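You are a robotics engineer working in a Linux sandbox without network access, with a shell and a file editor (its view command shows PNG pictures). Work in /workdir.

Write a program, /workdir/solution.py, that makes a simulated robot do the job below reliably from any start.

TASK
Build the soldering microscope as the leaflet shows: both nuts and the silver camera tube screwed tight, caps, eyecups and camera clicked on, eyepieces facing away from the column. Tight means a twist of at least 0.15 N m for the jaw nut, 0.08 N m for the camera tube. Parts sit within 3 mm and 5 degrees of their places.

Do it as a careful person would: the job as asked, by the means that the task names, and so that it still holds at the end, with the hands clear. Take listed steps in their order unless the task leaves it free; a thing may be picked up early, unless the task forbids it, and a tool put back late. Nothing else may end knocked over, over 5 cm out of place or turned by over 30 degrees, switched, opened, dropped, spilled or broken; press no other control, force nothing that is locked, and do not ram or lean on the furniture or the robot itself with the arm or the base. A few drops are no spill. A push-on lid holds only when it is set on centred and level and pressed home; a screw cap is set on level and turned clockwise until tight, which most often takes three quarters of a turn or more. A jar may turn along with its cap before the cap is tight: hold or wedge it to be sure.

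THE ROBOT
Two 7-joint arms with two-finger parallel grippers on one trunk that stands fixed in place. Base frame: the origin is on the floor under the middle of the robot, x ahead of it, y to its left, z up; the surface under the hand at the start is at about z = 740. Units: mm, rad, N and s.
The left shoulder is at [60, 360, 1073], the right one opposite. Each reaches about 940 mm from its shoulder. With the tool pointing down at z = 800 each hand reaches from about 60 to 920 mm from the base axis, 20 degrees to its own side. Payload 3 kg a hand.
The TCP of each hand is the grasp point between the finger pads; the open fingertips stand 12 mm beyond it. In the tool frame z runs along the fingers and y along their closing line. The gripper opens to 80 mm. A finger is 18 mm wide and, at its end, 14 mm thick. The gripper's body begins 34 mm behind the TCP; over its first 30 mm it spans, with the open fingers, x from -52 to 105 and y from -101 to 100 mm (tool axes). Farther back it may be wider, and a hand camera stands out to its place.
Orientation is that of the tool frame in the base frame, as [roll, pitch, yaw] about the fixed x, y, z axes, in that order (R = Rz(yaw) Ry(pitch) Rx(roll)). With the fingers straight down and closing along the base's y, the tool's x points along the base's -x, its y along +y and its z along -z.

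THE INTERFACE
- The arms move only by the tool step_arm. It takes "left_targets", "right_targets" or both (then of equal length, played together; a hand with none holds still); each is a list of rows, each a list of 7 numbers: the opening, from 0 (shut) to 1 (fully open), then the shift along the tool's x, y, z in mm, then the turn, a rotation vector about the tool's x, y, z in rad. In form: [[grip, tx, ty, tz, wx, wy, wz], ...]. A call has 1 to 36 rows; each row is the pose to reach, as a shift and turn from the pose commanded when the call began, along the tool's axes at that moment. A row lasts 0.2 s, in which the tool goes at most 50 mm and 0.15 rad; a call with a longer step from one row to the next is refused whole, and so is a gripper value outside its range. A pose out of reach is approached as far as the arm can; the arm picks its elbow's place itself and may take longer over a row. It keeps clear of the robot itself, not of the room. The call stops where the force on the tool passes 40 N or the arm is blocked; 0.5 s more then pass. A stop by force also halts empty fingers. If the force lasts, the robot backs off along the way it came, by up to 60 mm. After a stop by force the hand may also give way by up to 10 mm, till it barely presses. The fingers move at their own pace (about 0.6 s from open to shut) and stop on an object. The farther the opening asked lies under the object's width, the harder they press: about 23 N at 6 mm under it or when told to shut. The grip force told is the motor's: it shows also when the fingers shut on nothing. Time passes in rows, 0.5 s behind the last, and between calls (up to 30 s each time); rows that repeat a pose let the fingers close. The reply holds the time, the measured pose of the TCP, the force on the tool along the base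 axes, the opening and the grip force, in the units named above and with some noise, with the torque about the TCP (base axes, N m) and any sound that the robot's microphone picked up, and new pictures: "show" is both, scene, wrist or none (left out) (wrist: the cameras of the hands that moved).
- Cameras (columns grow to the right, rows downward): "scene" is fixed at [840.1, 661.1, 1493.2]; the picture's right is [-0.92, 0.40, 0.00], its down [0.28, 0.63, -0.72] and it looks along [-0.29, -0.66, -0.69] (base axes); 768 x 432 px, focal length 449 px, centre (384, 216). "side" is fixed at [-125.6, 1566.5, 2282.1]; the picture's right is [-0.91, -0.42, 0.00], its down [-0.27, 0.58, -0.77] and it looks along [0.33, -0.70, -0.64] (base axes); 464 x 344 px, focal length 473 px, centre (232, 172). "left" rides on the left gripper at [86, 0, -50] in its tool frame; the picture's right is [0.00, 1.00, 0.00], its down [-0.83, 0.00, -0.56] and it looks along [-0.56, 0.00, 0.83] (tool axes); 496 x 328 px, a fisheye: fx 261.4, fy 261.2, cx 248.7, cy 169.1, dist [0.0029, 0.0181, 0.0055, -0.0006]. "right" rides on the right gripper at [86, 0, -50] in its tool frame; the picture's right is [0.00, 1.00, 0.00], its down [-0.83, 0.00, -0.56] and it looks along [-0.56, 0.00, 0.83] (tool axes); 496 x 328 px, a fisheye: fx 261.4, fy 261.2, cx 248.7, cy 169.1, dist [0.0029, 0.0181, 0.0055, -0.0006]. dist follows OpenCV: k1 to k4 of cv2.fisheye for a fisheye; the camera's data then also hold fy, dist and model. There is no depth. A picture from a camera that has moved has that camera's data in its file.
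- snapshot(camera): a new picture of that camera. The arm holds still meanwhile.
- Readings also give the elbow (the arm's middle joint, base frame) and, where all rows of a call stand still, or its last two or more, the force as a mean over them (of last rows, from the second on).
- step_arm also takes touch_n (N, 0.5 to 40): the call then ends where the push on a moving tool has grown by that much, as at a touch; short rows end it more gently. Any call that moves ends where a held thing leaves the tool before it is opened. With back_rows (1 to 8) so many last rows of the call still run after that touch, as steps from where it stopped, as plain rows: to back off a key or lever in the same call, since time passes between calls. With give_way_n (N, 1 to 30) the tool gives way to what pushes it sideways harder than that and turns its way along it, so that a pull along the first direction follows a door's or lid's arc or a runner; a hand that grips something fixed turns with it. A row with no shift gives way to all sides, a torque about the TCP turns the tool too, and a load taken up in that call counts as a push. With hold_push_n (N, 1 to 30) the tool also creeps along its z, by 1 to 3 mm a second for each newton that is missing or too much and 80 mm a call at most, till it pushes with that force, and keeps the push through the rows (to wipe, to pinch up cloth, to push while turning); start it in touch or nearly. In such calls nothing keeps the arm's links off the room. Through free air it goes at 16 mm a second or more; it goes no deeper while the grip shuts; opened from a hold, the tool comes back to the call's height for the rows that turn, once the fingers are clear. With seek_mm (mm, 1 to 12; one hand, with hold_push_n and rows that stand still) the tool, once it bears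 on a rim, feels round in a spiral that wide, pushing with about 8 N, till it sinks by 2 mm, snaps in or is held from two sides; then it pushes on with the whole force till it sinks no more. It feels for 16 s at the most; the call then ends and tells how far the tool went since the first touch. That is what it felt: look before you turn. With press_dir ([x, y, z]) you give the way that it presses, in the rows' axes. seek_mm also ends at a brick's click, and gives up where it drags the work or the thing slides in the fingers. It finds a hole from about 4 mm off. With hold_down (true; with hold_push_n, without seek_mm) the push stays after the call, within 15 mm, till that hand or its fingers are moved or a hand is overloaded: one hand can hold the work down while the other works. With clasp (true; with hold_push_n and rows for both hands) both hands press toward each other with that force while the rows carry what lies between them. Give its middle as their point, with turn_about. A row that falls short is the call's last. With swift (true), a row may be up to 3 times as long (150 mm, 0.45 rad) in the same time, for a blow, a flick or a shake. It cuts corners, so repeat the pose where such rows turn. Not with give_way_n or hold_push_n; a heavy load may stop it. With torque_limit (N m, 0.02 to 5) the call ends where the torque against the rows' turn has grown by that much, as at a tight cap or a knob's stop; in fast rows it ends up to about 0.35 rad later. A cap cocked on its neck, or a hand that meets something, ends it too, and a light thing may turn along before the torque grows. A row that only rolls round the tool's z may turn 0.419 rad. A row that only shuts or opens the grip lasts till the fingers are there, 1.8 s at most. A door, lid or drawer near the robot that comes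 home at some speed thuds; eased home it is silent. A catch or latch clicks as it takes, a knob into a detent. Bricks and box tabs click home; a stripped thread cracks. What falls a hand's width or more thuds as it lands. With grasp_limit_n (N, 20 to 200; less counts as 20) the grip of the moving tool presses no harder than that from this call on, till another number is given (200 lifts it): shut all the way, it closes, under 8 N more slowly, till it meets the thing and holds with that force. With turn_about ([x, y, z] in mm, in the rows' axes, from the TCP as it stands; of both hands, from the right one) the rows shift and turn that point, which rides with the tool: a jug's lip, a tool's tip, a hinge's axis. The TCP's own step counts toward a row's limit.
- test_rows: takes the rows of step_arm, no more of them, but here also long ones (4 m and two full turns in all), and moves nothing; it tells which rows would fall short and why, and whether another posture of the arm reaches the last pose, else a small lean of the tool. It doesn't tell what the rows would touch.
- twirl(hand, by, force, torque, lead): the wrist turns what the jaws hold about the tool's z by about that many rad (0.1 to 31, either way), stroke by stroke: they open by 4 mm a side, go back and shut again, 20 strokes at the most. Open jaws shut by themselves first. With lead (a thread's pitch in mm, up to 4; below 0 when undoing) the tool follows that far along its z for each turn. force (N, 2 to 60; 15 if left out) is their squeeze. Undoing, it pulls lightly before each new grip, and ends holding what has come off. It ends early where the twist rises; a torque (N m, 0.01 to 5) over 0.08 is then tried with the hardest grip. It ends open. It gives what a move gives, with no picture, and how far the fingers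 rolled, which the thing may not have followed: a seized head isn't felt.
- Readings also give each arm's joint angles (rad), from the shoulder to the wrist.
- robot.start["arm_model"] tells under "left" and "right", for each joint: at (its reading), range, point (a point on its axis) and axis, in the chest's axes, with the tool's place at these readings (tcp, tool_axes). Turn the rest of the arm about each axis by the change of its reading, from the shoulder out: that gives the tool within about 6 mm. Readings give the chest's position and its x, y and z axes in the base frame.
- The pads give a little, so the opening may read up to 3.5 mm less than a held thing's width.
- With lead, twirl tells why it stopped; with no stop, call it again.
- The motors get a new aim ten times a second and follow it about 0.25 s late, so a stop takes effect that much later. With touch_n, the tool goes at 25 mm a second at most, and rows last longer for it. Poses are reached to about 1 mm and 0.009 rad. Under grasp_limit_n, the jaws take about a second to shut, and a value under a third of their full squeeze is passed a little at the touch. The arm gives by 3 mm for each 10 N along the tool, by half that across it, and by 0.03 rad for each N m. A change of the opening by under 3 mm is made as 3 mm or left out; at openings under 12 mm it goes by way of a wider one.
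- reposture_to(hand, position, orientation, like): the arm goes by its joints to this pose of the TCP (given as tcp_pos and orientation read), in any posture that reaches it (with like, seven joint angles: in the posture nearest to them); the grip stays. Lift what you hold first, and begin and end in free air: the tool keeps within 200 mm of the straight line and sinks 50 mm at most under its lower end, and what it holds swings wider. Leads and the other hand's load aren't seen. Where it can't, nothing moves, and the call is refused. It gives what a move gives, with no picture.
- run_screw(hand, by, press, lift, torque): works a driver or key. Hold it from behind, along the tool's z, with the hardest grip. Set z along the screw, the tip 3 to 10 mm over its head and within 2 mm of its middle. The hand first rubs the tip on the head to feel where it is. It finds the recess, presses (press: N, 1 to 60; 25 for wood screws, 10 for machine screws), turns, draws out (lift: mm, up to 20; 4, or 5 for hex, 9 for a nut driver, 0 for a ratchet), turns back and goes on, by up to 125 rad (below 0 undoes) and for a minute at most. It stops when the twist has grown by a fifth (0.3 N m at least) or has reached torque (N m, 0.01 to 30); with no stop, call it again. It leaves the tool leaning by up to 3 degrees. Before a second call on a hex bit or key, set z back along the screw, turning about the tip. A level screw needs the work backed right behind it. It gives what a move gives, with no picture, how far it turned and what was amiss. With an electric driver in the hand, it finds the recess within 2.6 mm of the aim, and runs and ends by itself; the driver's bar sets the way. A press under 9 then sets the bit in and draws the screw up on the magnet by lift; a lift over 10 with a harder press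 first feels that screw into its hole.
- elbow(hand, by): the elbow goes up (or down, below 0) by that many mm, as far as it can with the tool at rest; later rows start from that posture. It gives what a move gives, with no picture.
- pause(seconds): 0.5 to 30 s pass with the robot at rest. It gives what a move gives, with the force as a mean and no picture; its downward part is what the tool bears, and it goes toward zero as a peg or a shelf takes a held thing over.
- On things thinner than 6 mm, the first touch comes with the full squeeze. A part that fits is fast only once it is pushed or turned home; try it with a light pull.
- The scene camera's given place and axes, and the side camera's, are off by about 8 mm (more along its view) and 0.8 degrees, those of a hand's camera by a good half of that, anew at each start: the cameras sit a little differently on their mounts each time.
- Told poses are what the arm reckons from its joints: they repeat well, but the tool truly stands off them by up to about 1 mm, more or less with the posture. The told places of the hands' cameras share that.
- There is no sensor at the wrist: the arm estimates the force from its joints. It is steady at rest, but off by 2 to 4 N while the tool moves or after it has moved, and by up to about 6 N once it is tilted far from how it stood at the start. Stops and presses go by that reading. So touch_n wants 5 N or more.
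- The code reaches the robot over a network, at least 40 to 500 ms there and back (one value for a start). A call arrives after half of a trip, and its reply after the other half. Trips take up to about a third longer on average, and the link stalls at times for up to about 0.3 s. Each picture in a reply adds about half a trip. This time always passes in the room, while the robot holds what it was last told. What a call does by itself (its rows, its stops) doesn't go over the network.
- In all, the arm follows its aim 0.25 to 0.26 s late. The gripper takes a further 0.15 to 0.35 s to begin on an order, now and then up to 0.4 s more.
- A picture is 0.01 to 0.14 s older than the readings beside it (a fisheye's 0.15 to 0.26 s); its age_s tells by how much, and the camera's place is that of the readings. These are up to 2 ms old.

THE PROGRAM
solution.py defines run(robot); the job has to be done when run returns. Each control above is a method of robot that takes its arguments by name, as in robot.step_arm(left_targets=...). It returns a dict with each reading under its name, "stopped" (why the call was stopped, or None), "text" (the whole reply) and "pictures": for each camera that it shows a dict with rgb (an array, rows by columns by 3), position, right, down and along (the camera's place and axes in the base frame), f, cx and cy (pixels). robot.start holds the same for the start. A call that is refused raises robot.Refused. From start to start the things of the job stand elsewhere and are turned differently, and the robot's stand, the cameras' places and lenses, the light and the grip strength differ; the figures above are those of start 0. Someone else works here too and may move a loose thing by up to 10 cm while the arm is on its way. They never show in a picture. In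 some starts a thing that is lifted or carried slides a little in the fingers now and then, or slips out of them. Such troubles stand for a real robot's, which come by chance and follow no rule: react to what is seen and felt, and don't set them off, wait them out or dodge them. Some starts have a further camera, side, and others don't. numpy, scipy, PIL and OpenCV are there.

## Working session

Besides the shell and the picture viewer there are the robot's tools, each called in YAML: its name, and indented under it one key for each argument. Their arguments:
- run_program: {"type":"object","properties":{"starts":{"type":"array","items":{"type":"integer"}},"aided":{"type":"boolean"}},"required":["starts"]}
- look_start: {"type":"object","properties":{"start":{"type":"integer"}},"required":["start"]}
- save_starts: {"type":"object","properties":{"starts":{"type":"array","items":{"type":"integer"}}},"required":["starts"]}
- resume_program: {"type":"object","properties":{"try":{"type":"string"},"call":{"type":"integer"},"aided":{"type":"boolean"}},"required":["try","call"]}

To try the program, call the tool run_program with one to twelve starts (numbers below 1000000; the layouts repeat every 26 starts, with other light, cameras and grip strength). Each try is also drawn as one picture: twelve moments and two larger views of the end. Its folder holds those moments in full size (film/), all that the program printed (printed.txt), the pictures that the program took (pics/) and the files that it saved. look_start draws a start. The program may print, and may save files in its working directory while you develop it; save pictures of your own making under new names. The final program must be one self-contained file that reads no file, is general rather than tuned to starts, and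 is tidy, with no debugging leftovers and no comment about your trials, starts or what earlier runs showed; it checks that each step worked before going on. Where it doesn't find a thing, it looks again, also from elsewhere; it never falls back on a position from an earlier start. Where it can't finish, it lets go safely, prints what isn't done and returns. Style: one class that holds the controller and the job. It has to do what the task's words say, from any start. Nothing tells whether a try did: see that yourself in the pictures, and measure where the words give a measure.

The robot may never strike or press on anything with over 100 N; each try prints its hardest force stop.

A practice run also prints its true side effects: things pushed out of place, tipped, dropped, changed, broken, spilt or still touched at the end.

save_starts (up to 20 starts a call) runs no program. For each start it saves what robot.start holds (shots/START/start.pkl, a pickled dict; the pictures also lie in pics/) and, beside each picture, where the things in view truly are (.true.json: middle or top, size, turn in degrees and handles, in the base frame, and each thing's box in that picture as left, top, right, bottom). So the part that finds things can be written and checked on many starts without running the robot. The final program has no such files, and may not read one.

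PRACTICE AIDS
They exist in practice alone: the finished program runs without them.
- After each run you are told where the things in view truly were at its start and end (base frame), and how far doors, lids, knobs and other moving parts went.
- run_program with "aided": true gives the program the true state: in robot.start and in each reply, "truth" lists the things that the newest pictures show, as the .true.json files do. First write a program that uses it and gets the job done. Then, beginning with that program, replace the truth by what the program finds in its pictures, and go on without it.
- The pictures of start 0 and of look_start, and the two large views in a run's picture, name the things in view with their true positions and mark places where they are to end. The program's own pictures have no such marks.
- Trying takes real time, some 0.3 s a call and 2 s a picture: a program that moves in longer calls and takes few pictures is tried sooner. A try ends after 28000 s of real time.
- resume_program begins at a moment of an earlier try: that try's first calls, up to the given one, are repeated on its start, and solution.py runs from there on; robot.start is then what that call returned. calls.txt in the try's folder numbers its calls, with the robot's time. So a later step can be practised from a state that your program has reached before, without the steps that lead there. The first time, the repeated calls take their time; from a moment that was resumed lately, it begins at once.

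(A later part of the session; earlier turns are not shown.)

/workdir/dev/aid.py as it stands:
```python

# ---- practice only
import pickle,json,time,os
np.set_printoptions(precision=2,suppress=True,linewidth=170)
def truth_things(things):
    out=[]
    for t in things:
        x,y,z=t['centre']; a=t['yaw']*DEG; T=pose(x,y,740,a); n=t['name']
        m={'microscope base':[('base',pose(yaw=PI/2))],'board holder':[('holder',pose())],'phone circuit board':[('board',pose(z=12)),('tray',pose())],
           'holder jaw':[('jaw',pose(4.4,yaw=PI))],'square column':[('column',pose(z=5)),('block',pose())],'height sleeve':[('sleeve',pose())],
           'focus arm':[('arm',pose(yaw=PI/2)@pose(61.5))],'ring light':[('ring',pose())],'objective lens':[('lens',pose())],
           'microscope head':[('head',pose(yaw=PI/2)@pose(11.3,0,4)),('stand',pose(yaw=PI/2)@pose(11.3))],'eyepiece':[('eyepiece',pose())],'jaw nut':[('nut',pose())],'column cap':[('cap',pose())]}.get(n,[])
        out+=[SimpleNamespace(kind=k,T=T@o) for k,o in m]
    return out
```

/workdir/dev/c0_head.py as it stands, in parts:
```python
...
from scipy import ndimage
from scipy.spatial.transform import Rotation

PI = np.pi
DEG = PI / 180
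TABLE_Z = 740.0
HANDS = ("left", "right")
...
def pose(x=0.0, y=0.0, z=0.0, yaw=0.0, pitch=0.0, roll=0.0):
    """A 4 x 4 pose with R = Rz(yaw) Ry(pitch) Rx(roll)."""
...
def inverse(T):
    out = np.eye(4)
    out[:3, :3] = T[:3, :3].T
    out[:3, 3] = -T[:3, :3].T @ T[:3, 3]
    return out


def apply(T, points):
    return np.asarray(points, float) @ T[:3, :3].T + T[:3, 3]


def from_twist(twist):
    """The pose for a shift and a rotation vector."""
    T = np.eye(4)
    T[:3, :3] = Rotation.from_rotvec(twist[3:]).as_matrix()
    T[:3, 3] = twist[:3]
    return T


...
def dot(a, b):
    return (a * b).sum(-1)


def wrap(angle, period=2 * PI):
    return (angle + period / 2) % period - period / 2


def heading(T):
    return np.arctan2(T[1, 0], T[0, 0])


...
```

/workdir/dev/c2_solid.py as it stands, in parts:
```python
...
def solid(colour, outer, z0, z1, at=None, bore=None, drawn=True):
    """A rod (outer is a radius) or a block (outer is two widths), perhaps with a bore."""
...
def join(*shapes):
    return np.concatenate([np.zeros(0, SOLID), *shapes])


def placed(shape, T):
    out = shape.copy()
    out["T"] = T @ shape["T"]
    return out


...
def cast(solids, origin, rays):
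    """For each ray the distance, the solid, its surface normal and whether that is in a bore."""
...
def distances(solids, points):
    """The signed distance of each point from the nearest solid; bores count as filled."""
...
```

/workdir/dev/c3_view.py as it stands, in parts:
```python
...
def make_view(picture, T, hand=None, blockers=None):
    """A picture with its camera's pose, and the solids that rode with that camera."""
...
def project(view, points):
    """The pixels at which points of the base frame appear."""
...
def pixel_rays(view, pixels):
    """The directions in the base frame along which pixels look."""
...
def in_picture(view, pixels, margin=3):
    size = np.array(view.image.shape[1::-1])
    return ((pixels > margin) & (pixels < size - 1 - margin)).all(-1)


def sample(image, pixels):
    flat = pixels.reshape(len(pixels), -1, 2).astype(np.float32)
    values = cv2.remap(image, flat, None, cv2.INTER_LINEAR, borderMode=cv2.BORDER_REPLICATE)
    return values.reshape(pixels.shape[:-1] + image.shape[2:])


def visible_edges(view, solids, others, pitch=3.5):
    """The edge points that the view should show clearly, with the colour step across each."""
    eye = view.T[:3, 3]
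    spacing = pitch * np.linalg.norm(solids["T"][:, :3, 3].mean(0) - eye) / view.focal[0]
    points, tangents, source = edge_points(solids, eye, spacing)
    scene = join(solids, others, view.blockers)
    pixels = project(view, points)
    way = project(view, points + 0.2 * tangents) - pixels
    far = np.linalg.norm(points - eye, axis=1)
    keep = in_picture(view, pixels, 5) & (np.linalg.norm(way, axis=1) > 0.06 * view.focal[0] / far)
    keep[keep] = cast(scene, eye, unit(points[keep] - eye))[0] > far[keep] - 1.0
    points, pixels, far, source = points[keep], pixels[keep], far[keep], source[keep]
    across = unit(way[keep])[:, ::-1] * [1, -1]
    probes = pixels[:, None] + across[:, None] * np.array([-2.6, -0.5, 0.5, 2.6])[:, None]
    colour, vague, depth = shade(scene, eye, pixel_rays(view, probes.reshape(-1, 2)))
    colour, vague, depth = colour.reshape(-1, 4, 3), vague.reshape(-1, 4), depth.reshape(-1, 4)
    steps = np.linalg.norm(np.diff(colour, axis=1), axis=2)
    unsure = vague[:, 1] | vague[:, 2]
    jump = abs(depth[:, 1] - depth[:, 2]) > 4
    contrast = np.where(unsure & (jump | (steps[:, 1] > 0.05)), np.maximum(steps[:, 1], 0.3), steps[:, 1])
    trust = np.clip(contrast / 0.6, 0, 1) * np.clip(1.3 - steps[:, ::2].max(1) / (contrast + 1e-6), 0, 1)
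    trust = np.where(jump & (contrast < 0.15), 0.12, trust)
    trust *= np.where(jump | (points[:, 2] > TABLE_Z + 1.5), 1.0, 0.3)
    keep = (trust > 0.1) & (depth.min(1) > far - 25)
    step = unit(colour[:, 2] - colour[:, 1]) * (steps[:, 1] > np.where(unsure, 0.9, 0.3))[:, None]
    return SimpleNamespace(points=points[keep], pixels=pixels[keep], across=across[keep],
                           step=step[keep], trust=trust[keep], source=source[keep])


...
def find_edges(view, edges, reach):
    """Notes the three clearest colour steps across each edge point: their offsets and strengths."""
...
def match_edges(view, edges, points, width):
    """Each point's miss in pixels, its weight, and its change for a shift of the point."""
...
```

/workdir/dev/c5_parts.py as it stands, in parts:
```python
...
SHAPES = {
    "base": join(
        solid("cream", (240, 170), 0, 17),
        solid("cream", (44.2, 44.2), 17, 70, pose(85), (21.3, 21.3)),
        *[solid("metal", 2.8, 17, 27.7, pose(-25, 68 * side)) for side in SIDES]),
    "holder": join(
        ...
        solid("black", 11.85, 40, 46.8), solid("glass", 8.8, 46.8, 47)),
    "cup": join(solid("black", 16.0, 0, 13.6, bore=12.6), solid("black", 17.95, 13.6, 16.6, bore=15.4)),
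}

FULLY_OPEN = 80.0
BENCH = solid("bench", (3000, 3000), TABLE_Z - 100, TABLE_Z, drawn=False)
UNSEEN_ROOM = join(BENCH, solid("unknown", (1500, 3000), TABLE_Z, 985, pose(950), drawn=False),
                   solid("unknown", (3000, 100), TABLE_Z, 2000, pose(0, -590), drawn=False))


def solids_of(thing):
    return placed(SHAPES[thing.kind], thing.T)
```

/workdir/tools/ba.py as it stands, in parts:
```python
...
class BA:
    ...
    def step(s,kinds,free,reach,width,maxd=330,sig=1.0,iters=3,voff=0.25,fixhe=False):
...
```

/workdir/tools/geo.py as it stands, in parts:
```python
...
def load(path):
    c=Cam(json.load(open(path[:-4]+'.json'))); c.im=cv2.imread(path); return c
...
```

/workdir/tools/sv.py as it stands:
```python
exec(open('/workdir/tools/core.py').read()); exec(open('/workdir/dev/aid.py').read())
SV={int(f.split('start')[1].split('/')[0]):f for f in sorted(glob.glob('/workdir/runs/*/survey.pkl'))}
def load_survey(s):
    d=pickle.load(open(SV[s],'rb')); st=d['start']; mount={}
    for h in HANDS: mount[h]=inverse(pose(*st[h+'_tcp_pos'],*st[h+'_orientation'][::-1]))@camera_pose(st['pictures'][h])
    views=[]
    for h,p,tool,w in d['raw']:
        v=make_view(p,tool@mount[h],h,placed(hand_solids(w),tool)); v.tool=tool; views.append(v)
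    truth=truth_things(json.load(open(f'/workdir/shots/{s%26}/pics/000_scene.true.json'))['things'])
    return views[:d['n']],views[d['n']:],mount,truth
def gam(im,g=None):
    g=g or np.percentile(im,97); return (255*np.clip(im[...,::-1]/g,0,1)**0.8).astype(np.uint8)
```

View /workdir/view/a.png

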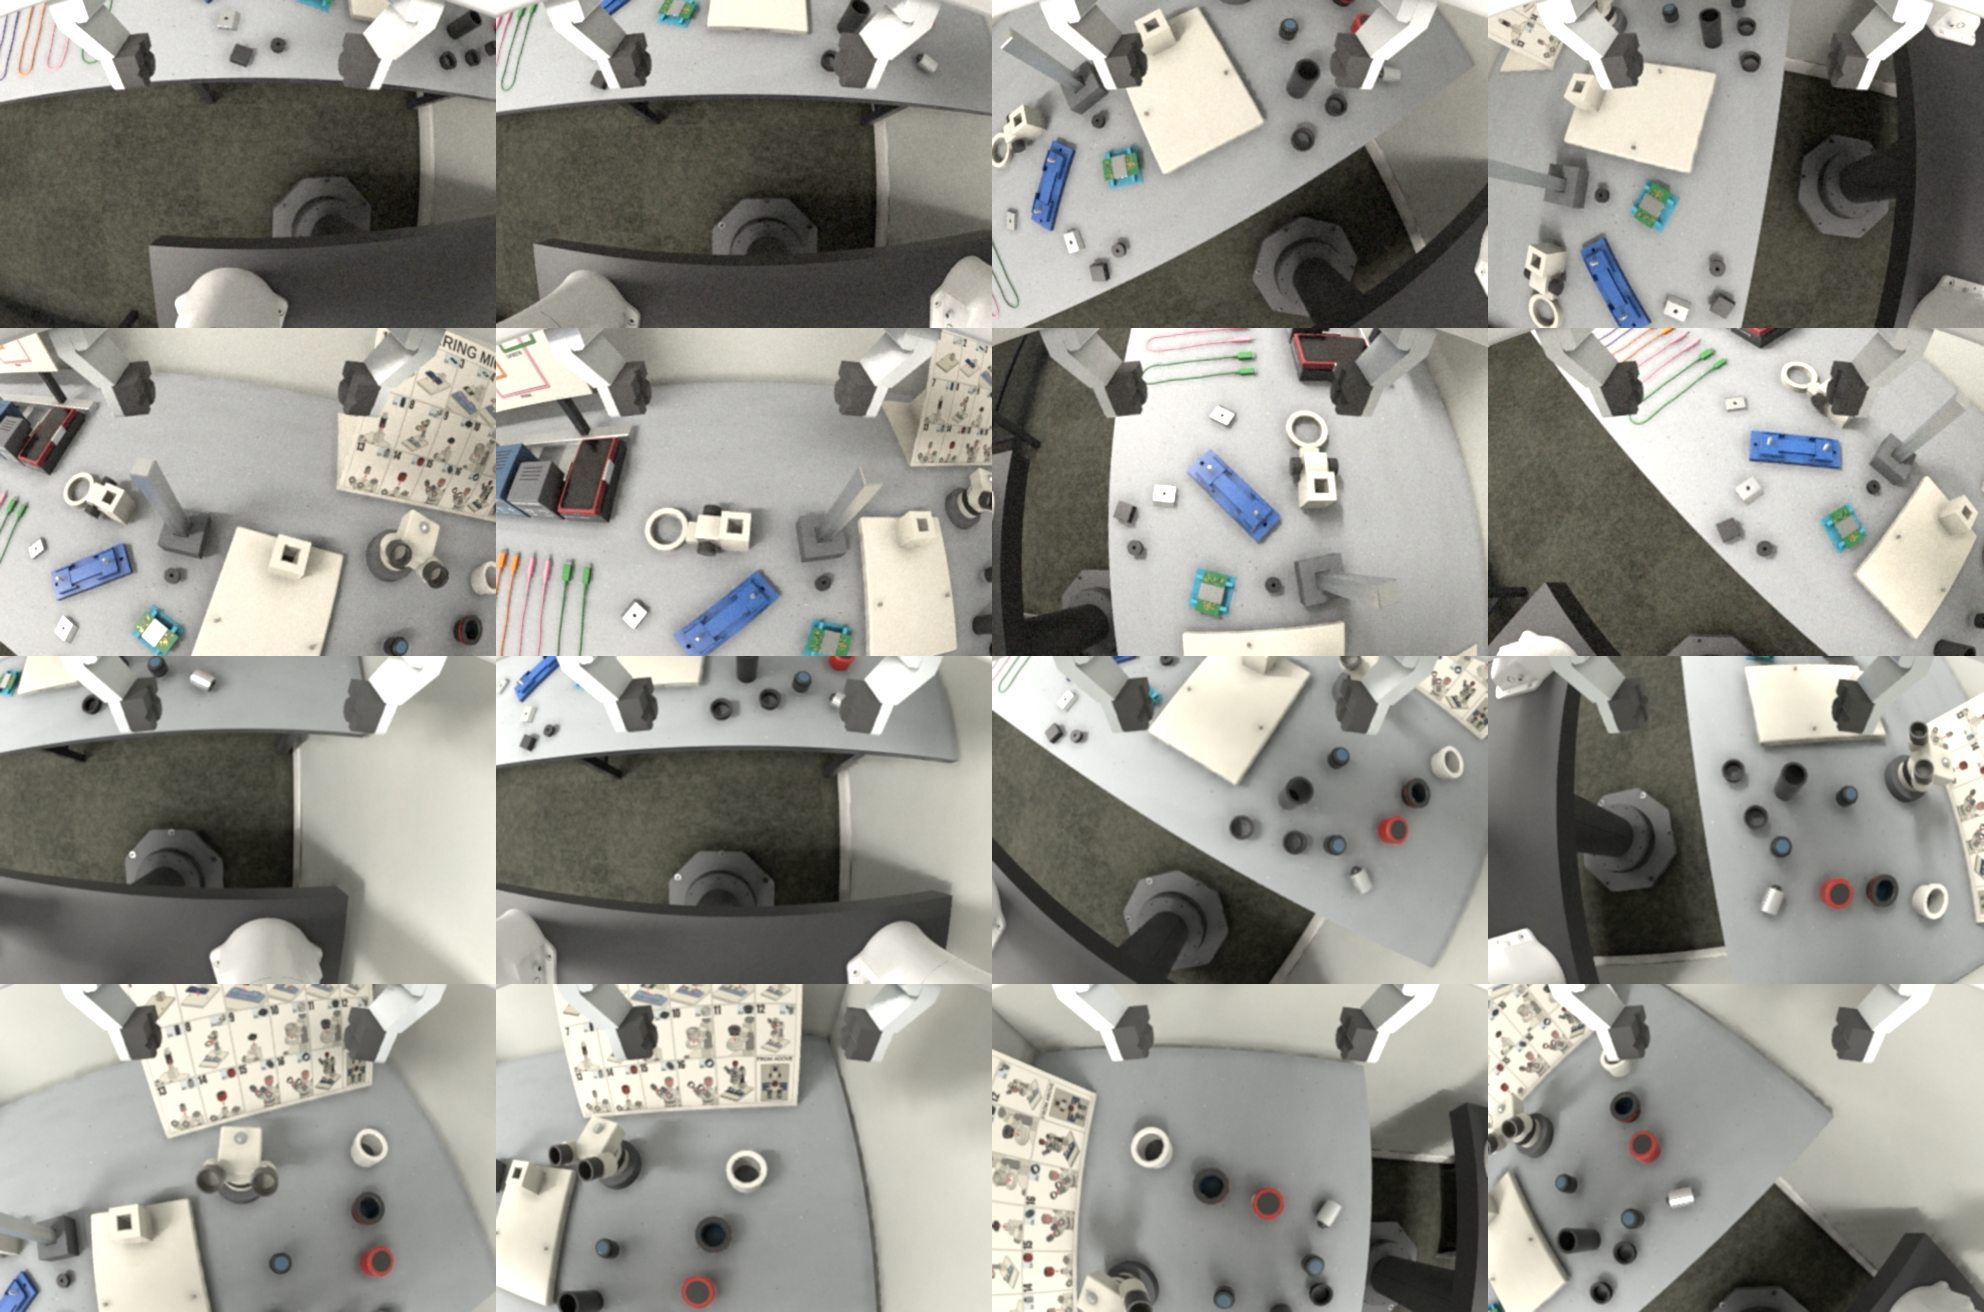

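View /workdir/view/b.png

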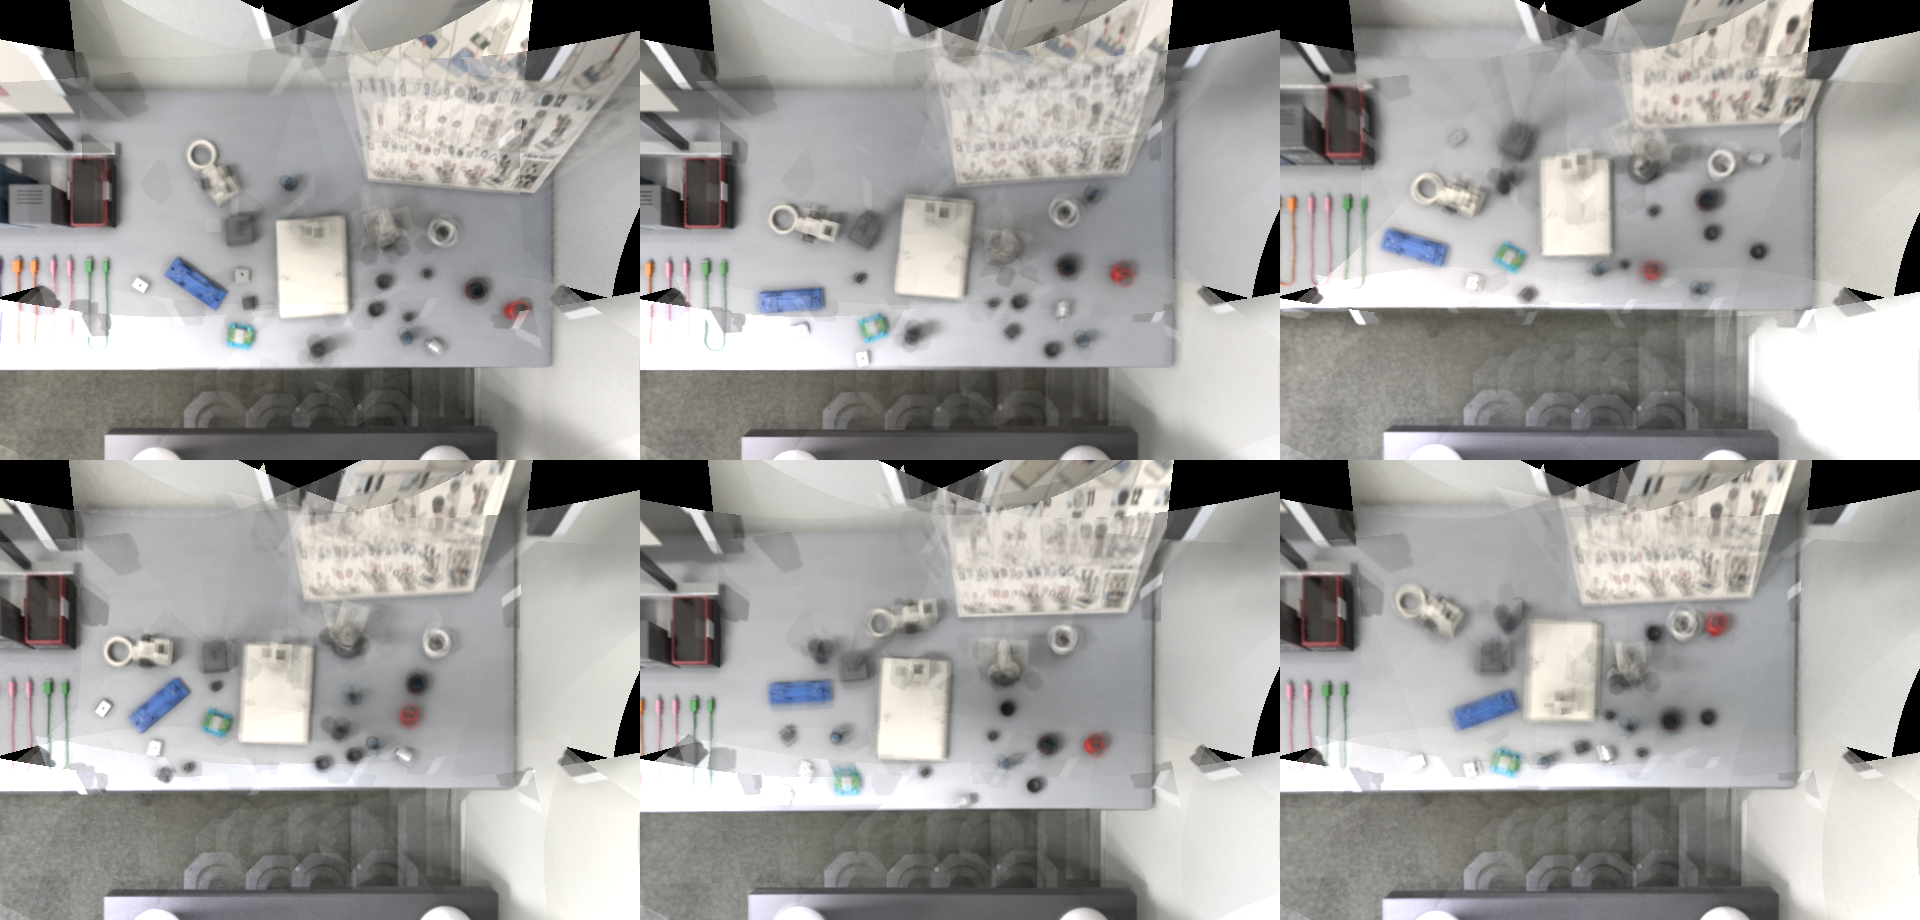

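```bash
cd /workdir; cat > dev/c6_fit.py <<'E'


# ---------------------------------------------------------------- fitting shapes to pictures

VIEW_DOUBT = np.array([0.2, 0.2, 0.2, 0.0006, 0.0006, 0.0006])
MOUNT_DOUBT = np.array([6.0, 6.0, 6.0, 0.012, 0.012, 0.012])
TRIAL_MOVES = np.vstack([np.zeros(6), qmc.Halton(6, seed=0).random(1500) * 4 - 2])


def guess(shape, T, doubt, axes=None):
    """A shape at a pose, with the doubt of each shift and turn along some axes (else level ones)."""
    return SimpleNamespace(shape=shape, T=T, start=T, doubt=np.array(doubt, float), move=np.zeros(6),
                           axes=pose(*T[:3, 3]) if axes is None else axes, support=0.0, seen=0.0)


def level_doubt(shift, turn, height=0.5, tilt=1e-4):
    return [shift, shift, height, tilt, tilt, turn]


def twist_slopes(frame, points, slope):
    """How the misses change with a small shift and turn of the points in a frame."""
    local = slope @ frame[:3, :3]
    return np.c_[local, np.cross(apply(inverse(frame), points), local)]


def set_move(item, move):
    item.move = move
    item.T = item.axes @ from_twist(move) @ inverse(item.axes) @ item.start


def sightings(item, views, scene, reach):
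    """The item's edge points in each view that shows it, searched so many pixels to each side."""
    found = []
    for k, view in enumerate(views):
        solids = placed(item.shape, item.T)
        centres = solids["T"][:, :3, 3]
        margin = np.linalg.norm(solids["half"], axis=1) / np.linalg.norm(centres - view.T[:3, 3], axis=1)
        if in_picture(view, project(view, centres), -margin[:, None] * view.focal[0]).any():
            edges = visible_edges(view, solids, scene)
            if len(edges.points) >= 5:
                find_edges(view, edges, reach)
                found.append((k, edges, apply(inverse(item.T), edges.points)))
    return found


def coarse_fit(item, views, scene):
    """Tries moves all over the item's range of doubt and keeps the best."""
    radius = np.linalg.norm(apply(inverse(item.axes) @ item.T, item.shape["T"][:, :3, 3]), axis=1).max() + 15
    span = np.linalg.norm(item.doubt[:3]) + radius * np.linalg.norm(item.doubt[3:])
    nearest = min(np.linalg.norm(view.T[:3, 3] - item.T[:3, 3]) for view in views)
    reach = int(np.clip(2 * span * views[0].focal[0] / nearest, 4, 26))
    moves, scores = TRIAL_MOVES * item.doubt, np.zeros(len(TRIAL_MOVES))
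    for k, edges, _ in sightings(item, views, scene, reach):
        some = slice(None, None, 1 + len(edges.points) // 150)
        slopes = twist_slopes(item.axes, edges.points, match_edges(views[k], edges, edges.points, 1.0)[2])
        misses = edges.offset[some] - (moves @ slopes[some].T)[..., None]
        clear = edges.strength[some] ** 2 / (edges.strength[some] ** 2 + 1)
        agreement = (clear / (1 + (misses / (1 + reach / 14)) ** 2)).max(2)
        scores += agreement @ edges.trust[some] * some.step
    set_move(item, moves[np.argmax(scores * (1 - 0.008 * dot(TRIAL_MOVES, TRIAL_MOVES)))])


def fine_fit(items, views, scene, widths=(2.0, 0.9), calibrate=False):
    """Moves the items till their edges lie on those in the views, and notes how well they do.

    Each view may be a little off. When calibrating, so may each camera's mount: these errors
    are returned.
    """
    doubt = np.concatenate([np.tile(MOUNT_DOUBT if calibrate else VIEW_DOUBT, 2),
                            np.tile(VIEW_DOUBT, len(views)), *[item.doubt for item in items]])
    state = np.zeros((2 + len(views) + len(items), 6))
    state[2 + len(views):] = [item.move for item in items]
    moved = [SimpleNamespace(**vars(view)) for view in views]
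    for width in widths:
        seen = [sightings(item, moved, join(scene, *[placed(o.shape, o.T) for o in items if o is not item]),
                          int(2 * width + 1)) for item in items]
        for _ in range(4):
            normal, pull = np.diag(doubt ** -2), -state.ravel() / doubt ** 2
            for i, item in enumerate(items):
                total, item.seen = 0.0, 0.0
                for k, edges, own in seen[i]:
                    points = apply(item.T, own)
                    miss, weight, slope = match_edges(moved[k], edges, points, width)
                    by_camera = -twist_slopes(moved[k].T, points, slope)
                    J = np.c_[by_camera, by_camera, twist_slopes(item.axes, points, slope)]
                    blocks = np.array([HANDS.index(views[k].hand), 2 + k, 2 + len(views) + i])
                    at = (6 * blocks[:, None] + np.arange(6)).ravel()
                    normal[np.ix_(at, at)] += J.T @ (J * weight[:, None]) / width ** 2
                    pull[at] += J.T @ (weight * miss) / width ** 2
                    total, item.seen = total + weight.sum(), item.seen + edges.trust.sum()
                item.support = total / (item.seen + 3)
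            spread_left = np.linalg.inv(normal)
            state += (spread_left @ pull).reshape(-1, 6)
            for k, view in enumerate(views):
                moved[k].T = view.T @ from_twist(state[HANDS.index(view.hand)] + state[2 + k])
            for i, item in enumerate(items, 2 + len(views)):
                set_move(item, state[i].copy())
                item.error = np.sqrt(np.diag(spread_left)[6 * i:6 * i + 6])
    return dict(zip(HANDS, state[:2]))


def fit(shape, T, doubt, views, scene, axes=None):
    item = guess(shape, T, doubt, axes)
    coarse_fit(item, views, scene)
    fine_fit([item], views, scene)
    return item
E
cat > dev/c7_search.py <<'E'


# ---------------------------------------------------------------- searching the bench

def bench_grid(bounds, cell):
    x, y = np.meshgrid(np.arange(*bounds[:2], cell), np.arange(*bounds[2:], cell), indexing="ij")
    return np.stack([x, y, np.full(x.shape, TABLE_Z)], -1).astype(np.float32)


def search_image(view):
    """The picture's logarithm, with a fourth layer that is 1 where the hand is not in the way."""
    if not hasattr(view, "layers"):
        rows, columns = view.image.shape[:2]
        pixels = np.stack(np.meshgrid(np.arange(2, columns, 4), np.arange(2, rows, 4)), -1)
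        free = cast(view.blockers, view.T[:3, 3], pixel_rays(view, pixels.reshape(-1, 2)))[1] < 0
        free = ndimage.binary_erosion(free.reshape(pixels.shape[:2]), iterations=3, border_value=1)
        view.layers = np.dstack([cv2.GaussianBlur(np.log(view.image + 25), (0, 0), 0.9),
                                 cv2.resize(free.astype(np.float32), (columns, rows))])
    return view.layers


def edge_map(views, grid):
    """Over a level grid, the edges that the views agree on: complex numbers at twice their angle."""
    total, count = np.zeros(grid.shape[:2], np.complex64), np.zeros(grid.shape[:2], np.float32)
    for view in views:
        near = np.linalg.norm(grid[..., :2] - view.T[:2, 3], axis=-1) < 1.3 * (view.T[2, 3] - TABLE_Z)
        if near.any():
            part = np.ix_(near.any(1), near.any(0))
            pixels = project(view, grid[part])
            flat = sample(search_image(view), pixels)
            seen = near[part] & in_picture(view, pixels, 5) & (flat[..., 3] > 0.9)
            slope = cv2.Sobel(flat, -1, 0, 1)[..., :3] + 1j * cv2.Sobel(flat, -1, 1, 0)[..., :3]
            total[part] += seen * (slope ** 2).sum(-1) / ((abs(slope) ** 2).sum(-1) + 0.35)
            count[part] += seen
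    return total / (count + 0.7)


def outline(shape):
    """The level edges that a shape on the bench shows from all round: points, angles and weights."""
    found = []
    for bearing in np.arange(0.3, 2 * PI, PI / 3):
        camera = pose(0, 0, TABLE_Z, bearing, -0.5) @ pose(z=470, roll=PI)
        blank = {"rgb": np.zeros((500, 500, 3)), "f": 330, "cx": 250, "cy": 250}
        found.append(visible_edges(make_view(blank, camera), placed(shape, pose(z=TABLE_Z)), BENCH, 2.0))
    points, tangents, trust = (np.concatenate([getattr(e, name) for e in found])
                               for name in ("points", "tangents", "trust"))
    heights = np.round((points[:, 2] - TABLE_Z) / 4).astype(int).clip(0)
    trust = trust * (abs(tangents[:, 2]) < 0.6)
    shares = np.bincount(heights, trust) / trust.sum()
    keep = (trust > 0) & np.isin(heights, np.argsort(-shares)[:6]) & (shares[heights] > 0.03)
    normals = np.arctan2(tangents[:, 1], tangents[:, 0]) + PI / 2
    return points[keep, :2], 4 * heights[keep], normals[keep], trust[keep] / trust[keep].sum()


def likely_poses(shape, turns, views, bounds, maps, count, scene):
    """The free places on the bench where the edges in the views look most like the shape's."""
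    points, heights, normals, weights = outline(shape)
    middle = (points.min(0) + points.max(0)) / 2
    radius = np.linalg.norm(points - middle, axis=1).max()
    cell = 2.5 if radius < 50 else 5.0
    grid, half = bench_grid(bounds, cell), int(radius / cell) + 2
    for height in set(heights):
        if (height, cell) not in maps:
            maps[height, cell] = edge_map(views, grid + np.float32([0, 0, height]))
    steps = int(np.ceil(2 * PI / turns * radius / (1.6 * cell))) if turns else 1
    best, best_yaw = np.zeros(grid.shape[:2]), np.zeros(grid.shape[:2])
    for yaw in np.arange(steps) * 2 * PI / max(turns, 1) / steps:
        cells = np.round((points - middle) @ pose(yaw=yaw)[:2, :2].T / cell).astype(int) + half
        score = 0
        for height in set(heights):
            kernel, level = np.zeros((2 * half + 1,) * 2, np.complex64), heights == height
            np.add.at(kernel, tuple(cells[level].T), weights[level] * np.exp(2j * (normals[level] + yaw)))
            for part in (np.real, np.imag):
                score = score + cv2.filter2D(part(maps[height, cell]), -1, part(kernel),
                                             borderType=cv2.BORDER_CONSTANT)
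        best_yaw[score > best], best = yaw, np.maximum(best, score)
    best *= distances(scene, grid + [0, 0, 8]) > 6
    peaks = np.argwhere((best == ndimage.maximum_filter(best, int(radius / cell) + 3)) & (best > 0.08))
    peaks = sorted(map(tuple, peaks), key=lambda peak: -best[peak])[:count]
    return [pose(*grid[peak], best_yaw[peak]) @ pose(*-middle) for peak in peaks if best[peak] > 0.45 * best.max()]


def best_views(views, point, count):
    """The views that have a point nearest and in sight."""
    def remoteness(view):
        pixel = project(view, point)[None]
        hidden = not in_picture(view, pixel[0], 10) or sample(search_image(view), pixel)[0, 3] < 0.5
        return np.linalg.norm(point - view.T[:3, 3]) + 1000 * hidden
    return sorted(views, key=remoteness)[:count]


def bench_corner(views):
    """The pose of the bench's near right corner, from the two long straight edges that meet there."""
    grid = bench_grid((120, 1000, -850, 500), 2.5)
    edges = edge_map(views, grid)
    lines = []
    for yaw in np.arange(-10, 10.1, 0.5) * DEG:
        spot = np.round(apply(pose(yaw=-yaw), grid)[..., :2] / 2.5).astype(int) + 600
        along = np.real(edges * np.exp(-2j * yaw))
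        near = np.bincount(spot[..., 0].ravel(), (along * (grid[..., 0] < 600)).ravel())
        ahead = (spot[..., 0] > near.argmax()) & (grid[..., 1] < -440)
        right = np.bincount(spot[..., 1].ravel(), (-along * ahead).ravel())
        near, right = (ndimage.gaussian_filter1d(sums, 1.0) for sums in (near, right))
        lines.append((near.max() + right.max(), yaw, near.argmax(), right.argmax()))
    _, yaw, x, y = max(lines)
    return pose(yaw=yaw) @ pose(2.5 * (x - 600), 2.5 * (y - 600), TABLE_Z)
E
python - <<'E'
import re
p='/workdir/dev/c3_view.py'; s=open(p).read()
s=s.replace("points, pixels, far, source = points[keep], pixels[keep], far[keep], source[keep]","points, pixels, far, source, tangents = points[keep], pixels[keep], far[keep], source[keep], tangents[keep]")
s=s.replace("step=step[keep], trust=trust[keep], source=source[keep])","tangents=tangents[keep], step=step[keep], trust=trust[keep], source=source[keep])")
open(p,'w').write(s)
p='/workdir/dev/c0_head.py'; s=open(p).read()
s=s.replace("from scipy.spatial.transform import Rotation\n","from scipy.spatial.transform import Rotation\nfrom scipy.stats import qmc\n")
open(p,'w').write(s)
E
cat > /tmp/s5.py <<'E'
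exec(open('/workdir/tools/sv.py').read())
for s in sorted(SV):
    V,C,m,tr=load_survey(s); t0=time.time()
    corner=bench_corner(V); t1=time.time()
    b=(corner[0,3],corner[0,3]+650,corner[1,3],650)
    P=likely_poses(SHAPES['base'],1,V,b,{},3,BENCH); t2=time.time()
    its=[]
    for T in P:
        for y in (0,PI):
            it=guess(SHAPES['base'],T@pose(yaw=y),level_doubt(6,0.04)); fine_fit([it],best_views(V,T[:3,3],8),BENCH,(4,2,1),True); its.append(it)
    it=max(its,key=lambda i:i.support)
    base=[t for t in tr if t.kind=='base'][0]
    it2=guess(SHAPES['base'],it.T,level_doubt(6,0.04,0.7)); t3=time.time()
    oth=join(BENCH,*[solids_of(t) for t in tr if t is not base])
    me=fine_fit([it2],V+C,BENCH,(5,3,1.5,0.9),True); t4=time.time()
    print(s,corner[:2,3],round(heading(corner)/DEG,1),[round(i.support,2) for i in its],it2.T[:3,3]-base.T[:3,3],round(wrap(heading(it2.T)-heading(base.T))/DEG,1),round(it2.support,2),me['left'][:3],me['right'][:3],np.diff([t0,t1,t2,t3,t4]))
E
python /tmp/s5.py
```

```text
0 [ 332.5 -637.5] 0.0 [np.float64(0.64), np.float64(0.46), np.float64(0.14), np.float64(0.19), np.float64(0.16), np.float64(0.16)] [-0.27 -0.42 -0.51] -0.2 0.54 [-0.87  1.54 -7.72] [ 0.57 -1.95 -6.71] [0.78 1.43 0.85 0.64]
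1 [ 330.  -592.5] 0.0 [np.float64(0.62), np.float64(0.44), np.float64(0.11), np.float64(0.11)] [-0.56 -0.26 -0.88] -0.4 0.53 [-0.78  1.97  1.59] [-1.57 -7.07 -3.36] [0.73 1.47 0.53 0.66]
2 [ 330. -590.] 0.0 [np.float64(0.67), np.float64(0.48)] [-0.2   0.47 -0.52] -0.0 0.56 [-4.72 -1.08 -1.48] [ 0.58 -1.87 -1.79] [0.74 1.4  0.29 0.64]
3 [ 377.5 -640. ] 0.0 [np.float64(0.64), np.float64(0.41)] [0.38 0.44 0.35] -0.4 0.54 [1.59 2.82 1.85] [ 3.03 -1.68  4.05] [0.71 1.39 0.31 0.59]
4 [ 474.9  -586.67] -0.5 [np.float64(0.63), np.float64(0.41)] [-0.44  0.44 -0.39] -0.4 0.52 [-2.73 -3.87 -4.5 ] [-0.7   1.11  3.84] [0.7  1.39 0.31 0.55]
5 [ 330.  -627.5] 0.0 [np.float64(0.66), np.float64(0.46), np.float64(0.13), np.float64(0.09)] [-0.54 -0.3  -0.78] 0.2 0.57 [ 1.24 -1.36  0.31] [ -0.72   3.39 -11.92] [0.72 1.45 0.55 0.64]
6 [ 433.18 -648.74] 0.5 [np.float64(0.61), np.float64(0.41), np.float64(0.19), np.float64(0.16)] [ 0.63 -0.21  0.71] -0.0 0.53 [-3.6   3.81  2.48] [ 3.36 -0.01 -1.66] [0.72 1.48 0.53 0.61]
7 [ 430.  -542.5] 0.0 [np.float64(0.61), np.float64(0.42)] [ 0.71 -0.44 -0.12] 0.3 0.53 [-0.02  1.77 -1.96] [ 3.7  -0.89 -2.29] [0.74 1.49 0.33 0.59]
8 [ 372.8  -540.77] -0.5 [np.float64(0.58), np.float64(0.43)] [-0.09 -0.3  -0.06] 0.1 0.51 [ 3.54 -1.28  3.32] [5.79 1.46 6.44] [0.73 1.52 0.32 0.63]
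9 [ 430. -540.] 0.0 [np.float64(0.62), np.float64(0.42), np.float64(0.26), np.float64(0.25), np.float64(0.09), np.float64(0.06)] [-0.21 -0.6   0.3 ] -0.5 0.52 [-2.81 -3.01  9.51] [-2.12  0.82  5.05] [0.77 1.41 0.86 0.57]
15 [ 377.5 -540. ] 0.0 [np.float64(0.63), np.float64(0.45)] [-0.62  0.39 -0.07] 0.2 0.54 [  7.66  -0.76 -15.65] [-0.06 -0.82 -1.26] [0.71 1.4  0.31 0.61]
19 [ 275. -595.] 0.0 [np.float64(0.63), np.float64(0.46), np.float64(0.18), np.float64(0.17), np.float64(0.09), np.float64(0.09)] [-0.09 -0.32 -0.3 ] -0.0 0.54 [-0.91  0.74  2.57] [ 7.7   1.67 -3.37] [0.74 1.5  0.84 0.66]
22 [ 377.5 -545. ] 0.0 [np.float64(0.64), np.float64(0.45), np.float64(0.08), np.float64(0.07), np.float64(0.07), np.float64(0.09)] [ 0.32 -0.15  0.15] -0.3 0.55 [  3.65  -1.31 -19.06] [ 3.01  1.52 12.41] [0.78 1.47 0.82 0.6 ]
24 [ 434.81 -548.73] 0.5 [np.float64(0.6), np.float64(0.38), np.float64(0.23), np.float64(0.21), np.float64(0.12), np.float64(0.13)] [ 0.57 -0.48  0.69] 0.4 0.51 [1.73 3.7  6.47] [ 0.13 -2.54  0.25] [0.73 1.39 0.9  0.59]
```

```bash
cd /workdir; python - <<'E'
p='/workdir/dev/c5_parts.py'; s=open(p).read()
s=s.replace('''    "cup": join(solid("black", 16.0, 0, 13.6, bore=12.6), solid("black", 17.95, 13.6, 16.6, bore=15.4)),
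}
''','''    "cup": join(solid("black", 16.0, 0, 13.6, bore=12.6), solid("black", 17.95, 13.6, 16.6, bore=15.4)),
    "leaflet": solid("white", (2, 420), 0, 297, pose(1, pitch=27 * DEG)),
}


def part(count, turns, rest=np.eye(4), rack=None, alike=1):
    """How many there are, in how many turns it is the same (0 if round), how it lies ready on the
    bench and on what, and in how many turns it might be mistaken for itself."""
    return SimpleNamespace(count=count, turns=turns, rest=rest, rack=rack, alike=alike)


KIT = {
    "base": part(1, 1, alike=2), "leaflet": part(1, 1, alike=2), "holder": part(1, 2),
    "arm": part(1, 1), "head": part(1, 1, pose(z=4), "stand"), "column": part(1, 4, pose(z=5), "block"),
    "board": part(1, 2, pose(z=12), "tray", 4), "ring": part(1, 0), "lens": part(1, 0),
    "camera": part(1, 0), "sleeve": part(1, 0), "eyepiece": part(2, 0), "cup": part(2, 0),
    "cap": part(1, 4), "nut": part(2, 0), "jaw": part(2, 1, alike=4),
    "tube": part(1, 0, pose(-17, 0, 13.4, pitch=PI / 2), alike=2),
}


def ready_shape(kind):
    """A part as it lies ready on the bench, with its rack."""
    entry = KIT[kind]
    return join(placed(SHAPES[kind], entry.rest), *([SHAPES[entry.rack]] if entry.rack else []))
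''')
open(p,'w').write(s)
E
cat > /tmp/s6.py <<'E'
exec(open('/workdir/tools/sv.py').read())
def detect(V,bounds,scene,kinds,maps,log):
    found=[]; cands=[]
    for kind in kinds:
        e=KIT[kind]; shape=ready_shape(kind); turns=1 if kind=='tube' else e.turns; t0=time.time()
        P=likely_poses(shape,turns,V,bounds,maps,3+3*e.count,scene); t1=time.time()
        for n,T in enumerate(P):
            vs=best_views(V,T[:3,3]+[0,0,10],6); its=[]
            for k in range(e.alike//max(turns,1) or 1):
                it=guess(shape,T@pose(yaw=k*2*PI/e.alike),level_doubt(15 if kind=='leaflet' else 4,0.1 if turns else 1e-4)); coarse_fit(it,vs,scene); fine_fit([it],vs,scene); its.append(it)
            its.sort(key=lambda i:-i.support); it=its[0]; it.kind=kind; it.n=n; it.alt=its[1].support if len(its)>1 else 0; cands.append(it)
        log.append((kind,round(t1-t0,1),round(time.time()-t1,1)))
    cands.sort(key=lambda i:-i.support)
    for it in cands:
        it.ok=False
        if sum(f.kind==it.kind for f in found)>=KIT[it.kind].count: continue
        if found and distances(join(*[placed(f.shape,f.T) for f in found]),placed(it.shape,it.T)['T'][:,:3,3]).min()<3: continue
        it.ok=True; found.append(it)
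    return found,cands
for s in map(int,sys.argv[1:]):
    V,C,m,tr=load_survey(s); t0=time.time()
    corner=bench_corner(V); b=(corner[0,3],corner[0,3]+650,corner[1,3],corner[1,3]+1250)
    base=[t for t in tr if t.kind=='base'][0]
    it2=guess(SHAPES['base'],base.T,level_doubt(6,0.04,0.7)); me=fine_fit([it2],V+C,BENCH,(5,3,1.5,0.9),True)
    for v in V+C: v.T=v.T@from_twist(me[v.hand])
    scene=join(BENCH,placed(SHAPES['base'],it2.T)); maps={}; log=[]; F=[]; A=[]
    for kinds in (['leaflet','holder','arm','head','column','board'],['ring','lens','camera','sleeve','eyepiece','cup','cap','nut'],['jaw','tube']):
        f,c=detect(V,b,scene,kinds,maps,log); F+=f; A+=c; scene=join(scene,*[placed(i.shape,i.T) for i in f])
    out=[]
    for kind in KIT:
        for it in F:
            if it.kind!=kind: continue
            T=it.T@KIT[kind].rest; ts=[t for t in tr if t.kind==kind]; err=''
            if ts:
                t=min(ts,key=lambda t:np.linalg.norm(t.T[:3,3]-T[:3,3])); d=np.linalg.norm(t.T[:2,3]-T[:2,3]); a=wrap(heading(T)-heading(t.T),2*PI/KIT[kind].turns)/DEG if KIT[kind].turns else 0
                if d>2 or abs(a)>3: err=f'!!{d:.0f},{a:.0f}'
            rej=max([c.support for c in A if c.kind==kind and not c.ok]+[0])
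            out.append(f'{kind}#{it.n} {it.support:.2f}/{rej:.2f}'+(f'/{it.alt:.2f}' if it.alt else '')+err)
    print(s,len(F),round(time.time()-t0),' '.join(out))
    pickle.dump((F,it2,me),open(f'/tmp/det{s}.pkl','wb'))
print(log)
E
export OMP_NUM_THREADS=1 OPENBLAS_NUM_THREADS=1; (python /tmp/s6.py 0 1 2 > /tmp/o1.txt 2>&1 &  python /tmp/s6.py 4 7 22 > /tmp/o2.txt 2>&1; wait); cat /tmp/o1.txt /tmp/o2.txt
```

```text
0 20 32 leaflet#3 0.17/0.13/0.06 holder#0 0.54/0.14 arm#0 0.70/0.27 head#0 0.54/0.07 column#0 0.52/0.17 board#0 0.64/0.23/0.24 ring#0 0.77/0.17 lens#0 0.65/0.26 camera#2 0.65/0.27 sleeve#0 0.61/0.00 eyepiece#0 0.79/0.19 eyepiece#1 0.79/0.19 cup#1 0.61/0.23 cup#0 0.60/0.23 cap#0 0.80/0.28 nut#1 0.68/0.24 nut#0 0.63/0.24 jaw#0 0.70/0.23/0.67 jaw#1 0.59/0.23/0.51 tube#0 0.48/0.32/0.36
1 20 29 leaflet#0 0.15/0.11/0.10 holder#0 0.60/0.16 arm#0 0.74/0.30 head#0 0.46/0.10 column#0 0.52/0.18 board#0 0.62/0.12/0.29 ring#0 0.69/0.13 lens#0 0.62/0.21 camera#2 0.58/0.23 sleeve#0 0.68/0.00 eyepiece#0 0.71/0.26 eyepiece#1 0.71/0.26 cup#1 0.53/0.25 cup#0 0.51/0.25 cap#0 0.76/0.29 nut#0 0.76/0.22 nut#1 0.69/0.22 jaw#0 0.75/0.31/0.66 jaw#1 0.67/0.31/0.65 tube#0 0.54/0.27/0.38
2 20 29 leaflet#1 0.19/0.15/0.13 holder#0 0.64/0.15 arm#0 0.74/0.09 head#0 0.51/0.10 column#0 0.54/0.18 board#0 0.67/0.23/0.28 ring#0 0.76/0.17 lens#0 0.66/0.22 camera#0 0.65/0.22 sleeve#0 0.73/0.00 eyepiece#0 0.78/0.31 eyepiece#1 0.71/0.31 cup#0 0.62/0.24 cup#1 0.57/0.24 cap#0 0.77/0.30 nut#0 0.76/0.24 nut#1 0.76/0.24 jaw#1 0.75/0.33/0.67 jaw#0 0.70/0.33/0.66 tube#0 0.57/0.26/0.41
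[('leaflet', 1.4, 0.8), ('holder', 1.0, 0.6), ('arm', 1.4, 0.7), ('head', 1.5, 1.0), ('column', 1.4, 0.6), ('board', 2.5, 1.0), ('ring', 0.5, 0.4), ('lens', 0.8, 0.5), ('camera', 0.4, 0.5), ('sleeve', 0.4, 0.1), ('eyepiece', 0.7, 0.5), ('cup', 0.2, 0.7), ('cap', 0.3, 0.3), ('nut', 0.1, 0.4), ('jaw', 1.5, 2.0), ('tube', 2.9, 0.7)]
4 20 32 leaflet#3 0.19/0.08/0.07 holder#0 0.53/0.14 arm#0 0.68/0.28 head#0 0.52/0.11 column#0 0.58/0.10 board#0 0.60/0.22/0.22 ring#0 0.70/0.12 lens#0 0.62/0.21 camera#0 0.56/0.25 sleeve#0 0.65/0.00 eyepiece#1 0.73/0.28 eyepiece#0 0.72/0.28 cup#1 0.58/0.26 cup#0 0.53/0.26 cap#0 0.70/0.33 nut#0 0.65/0.26 nut#1 0.65/0.26 jaw#0 0.67/0.32/0.60 jaw#2 0.52/0.32/0.51 tube#3 0.31/0.30/0.21
7 20 28 leaflet#3 0.16/0.08/0.09 holder#0 0.63/0.15 arm#0 0.74/0.35 head#0 0.58/0.13 column#0 0.58/0.18 board#0 0.63/0.19/0.25 ring#0 0.70/0.13 lens#0 0.69/0.15 camera#0 0.67/0.25 sleeve#0 0.70/0.00 eyepiece#0 0.77/0.33 eyepiece#1 0.76/0.33 cup#1 0.60/0.28 cup#0 0.58/0.28 cap#0 0.75/0.29 nut#0 0.68/0.22 nut#1 0.67/0.22 jaw#1 0.76/0.34/0.73 jaw#0 0.72/0.34/0.67 tube#0 0.51/0.30/0.37
22 20 30 leaflet#4 0.19/0.08/0.06 holder#0 0.61/0.18 arm#0 0.74/0.34 head#0 0.60/0.11 column#0 0.60/0.23 board#0 0.66/0.20/0.27 ring#0 0.75/0.16 lens#0 0.66/0.24 camera#0 0.71/0.25 sleeve#0 0.77/0.00 eyepiece#1 0.81/0.26 eyepiece#0 0.75/0.26 cup#0 0.68/0.25 cup#1 0.62/0.25 cap#0 0.80/0.33 nut#1 0.75/0.23 nut#0 0.73/0.23 jaw#0 0.79/0.30/0.76 jaw#1 0.73/0.30/0.70 tube#0 0.56/0.36/0.36
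[('leaflet', 1.4, 0.9), ('holder', 1.0, 1.1), ('arm', 1.4, 0.9), ('head', 1.5, 0.8), ('column', 1.4, 0.6), ('board', 2.5, 1.6), ('ring', 0.4, 0.4), ('lens', 0.7, 0.5), ('camera', 0.4, 0.5), ('sleeve', 0.4, 0.1), ('eyepiece', 0.7, 0.5), ('cup', 0.2, 0.7), ('cap', 0.3, 0.3), ('nut', 0.2, 0.4), ('jaw', 1.6, 2.0), ('tube', 2.9, 0.9)]
```

```bash
cd /workdir; export OMP_NUM_THREADS=1 OPENBLAS_NUM_THREADS=1; (python /tmp/s6.py 3 5 6 8 > /tmp/o1.txt 2>&1 &  python /tmp/s6.py 9 15 19 24 > /tmp/o2.txt 2>&1; wait); cat /tmp/o1.txt /tmp/o2.txt | grep -v '^\[' | sed 's/ holder.*jaw#[0-9] \(.*\) jaw/ ... jaw/' ; grep -o '[a-z]*#[0-9] [0-9./]*!![-0-9,]*' /tmp/o1.txt /tmp/o2.txt
cat > /tmp/s7.py <<'E'
exec(open('/workdir/tools/sv.py').read())
ims=[]
for s in (0,4):
    V,C,m,tr=load_survey(s); F,b,me=pickle.load(open(f'/tmp/det{s}.pkl','rb'))
    for v in V: v.T=v.T@from_twist(me[v.hand])
    for k in (12,13,14):
        v=V[k]; o=cv2.resize(gam(v.image),None,fx=1.3,fy=1.3,interpolation=cv2.INTER_CUBIC)
        for it in F:
            if it.kind in('leaflet','tube'):
                for p in visible_edges(v,placed(it.shape,it.T),BENCH).pixels: cv2.circle(o,tuple(np.round((p+.5)*1.3-.5).astype(int).tolist()),1,(0,255,0),-1)
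        ims.append(o[::-1,::-1])
grid(ims,3,'/workdir/view/a.png')
E
python /tmp/s7.py
```

```text
3 20 29 leaflet#5 0.25/0.18/0.12 ... jaw#0 0.76/0.28/0.69 tube#1 0.52/0.33/0.34
5 20 31 leaflet#1 0.16/0.10/0.08 ... jaw#1 0.65/0.31/0.56 tube#2 0.48/0.34/0.35
6 20 32 leaflet#4 0.25/0.11/0.22 ... jaw#1 0.65/0.33/0.59 tube#0 0.58/0.28/0.43
8 20 29 leaflet#3 0.18/0.13/0.04 ... jaw#1 0.62/0.25/0.55 tube#0 0.50/0.31/0.35
9 20 28 leaflet#5 0.55/0.18/0.09 ... jaw#1 0.63/0.33/0.57 tube#0 0.48/0.34/0.39
15 20 32 leaflet#3 0.18/0.14/0.04 ... jaw#1 0.53/0.30/0.44 tube#3 0.44/0.26/0.33
19 20 30 leaflet#1 0.22/0.12/0.12 ... jaw#0 0.70/0.37/0.67 tube#0 0.57/0.29/0.39
24 20 30 leaflet#5 0.19/0.16/0.15 ... jaw#1 0.64/0.26/0.59 tube#0 0.43/0.25/0.32
/tmp/o2.txt:jaw#0 0.66/0.26/0.63!!0,180
```

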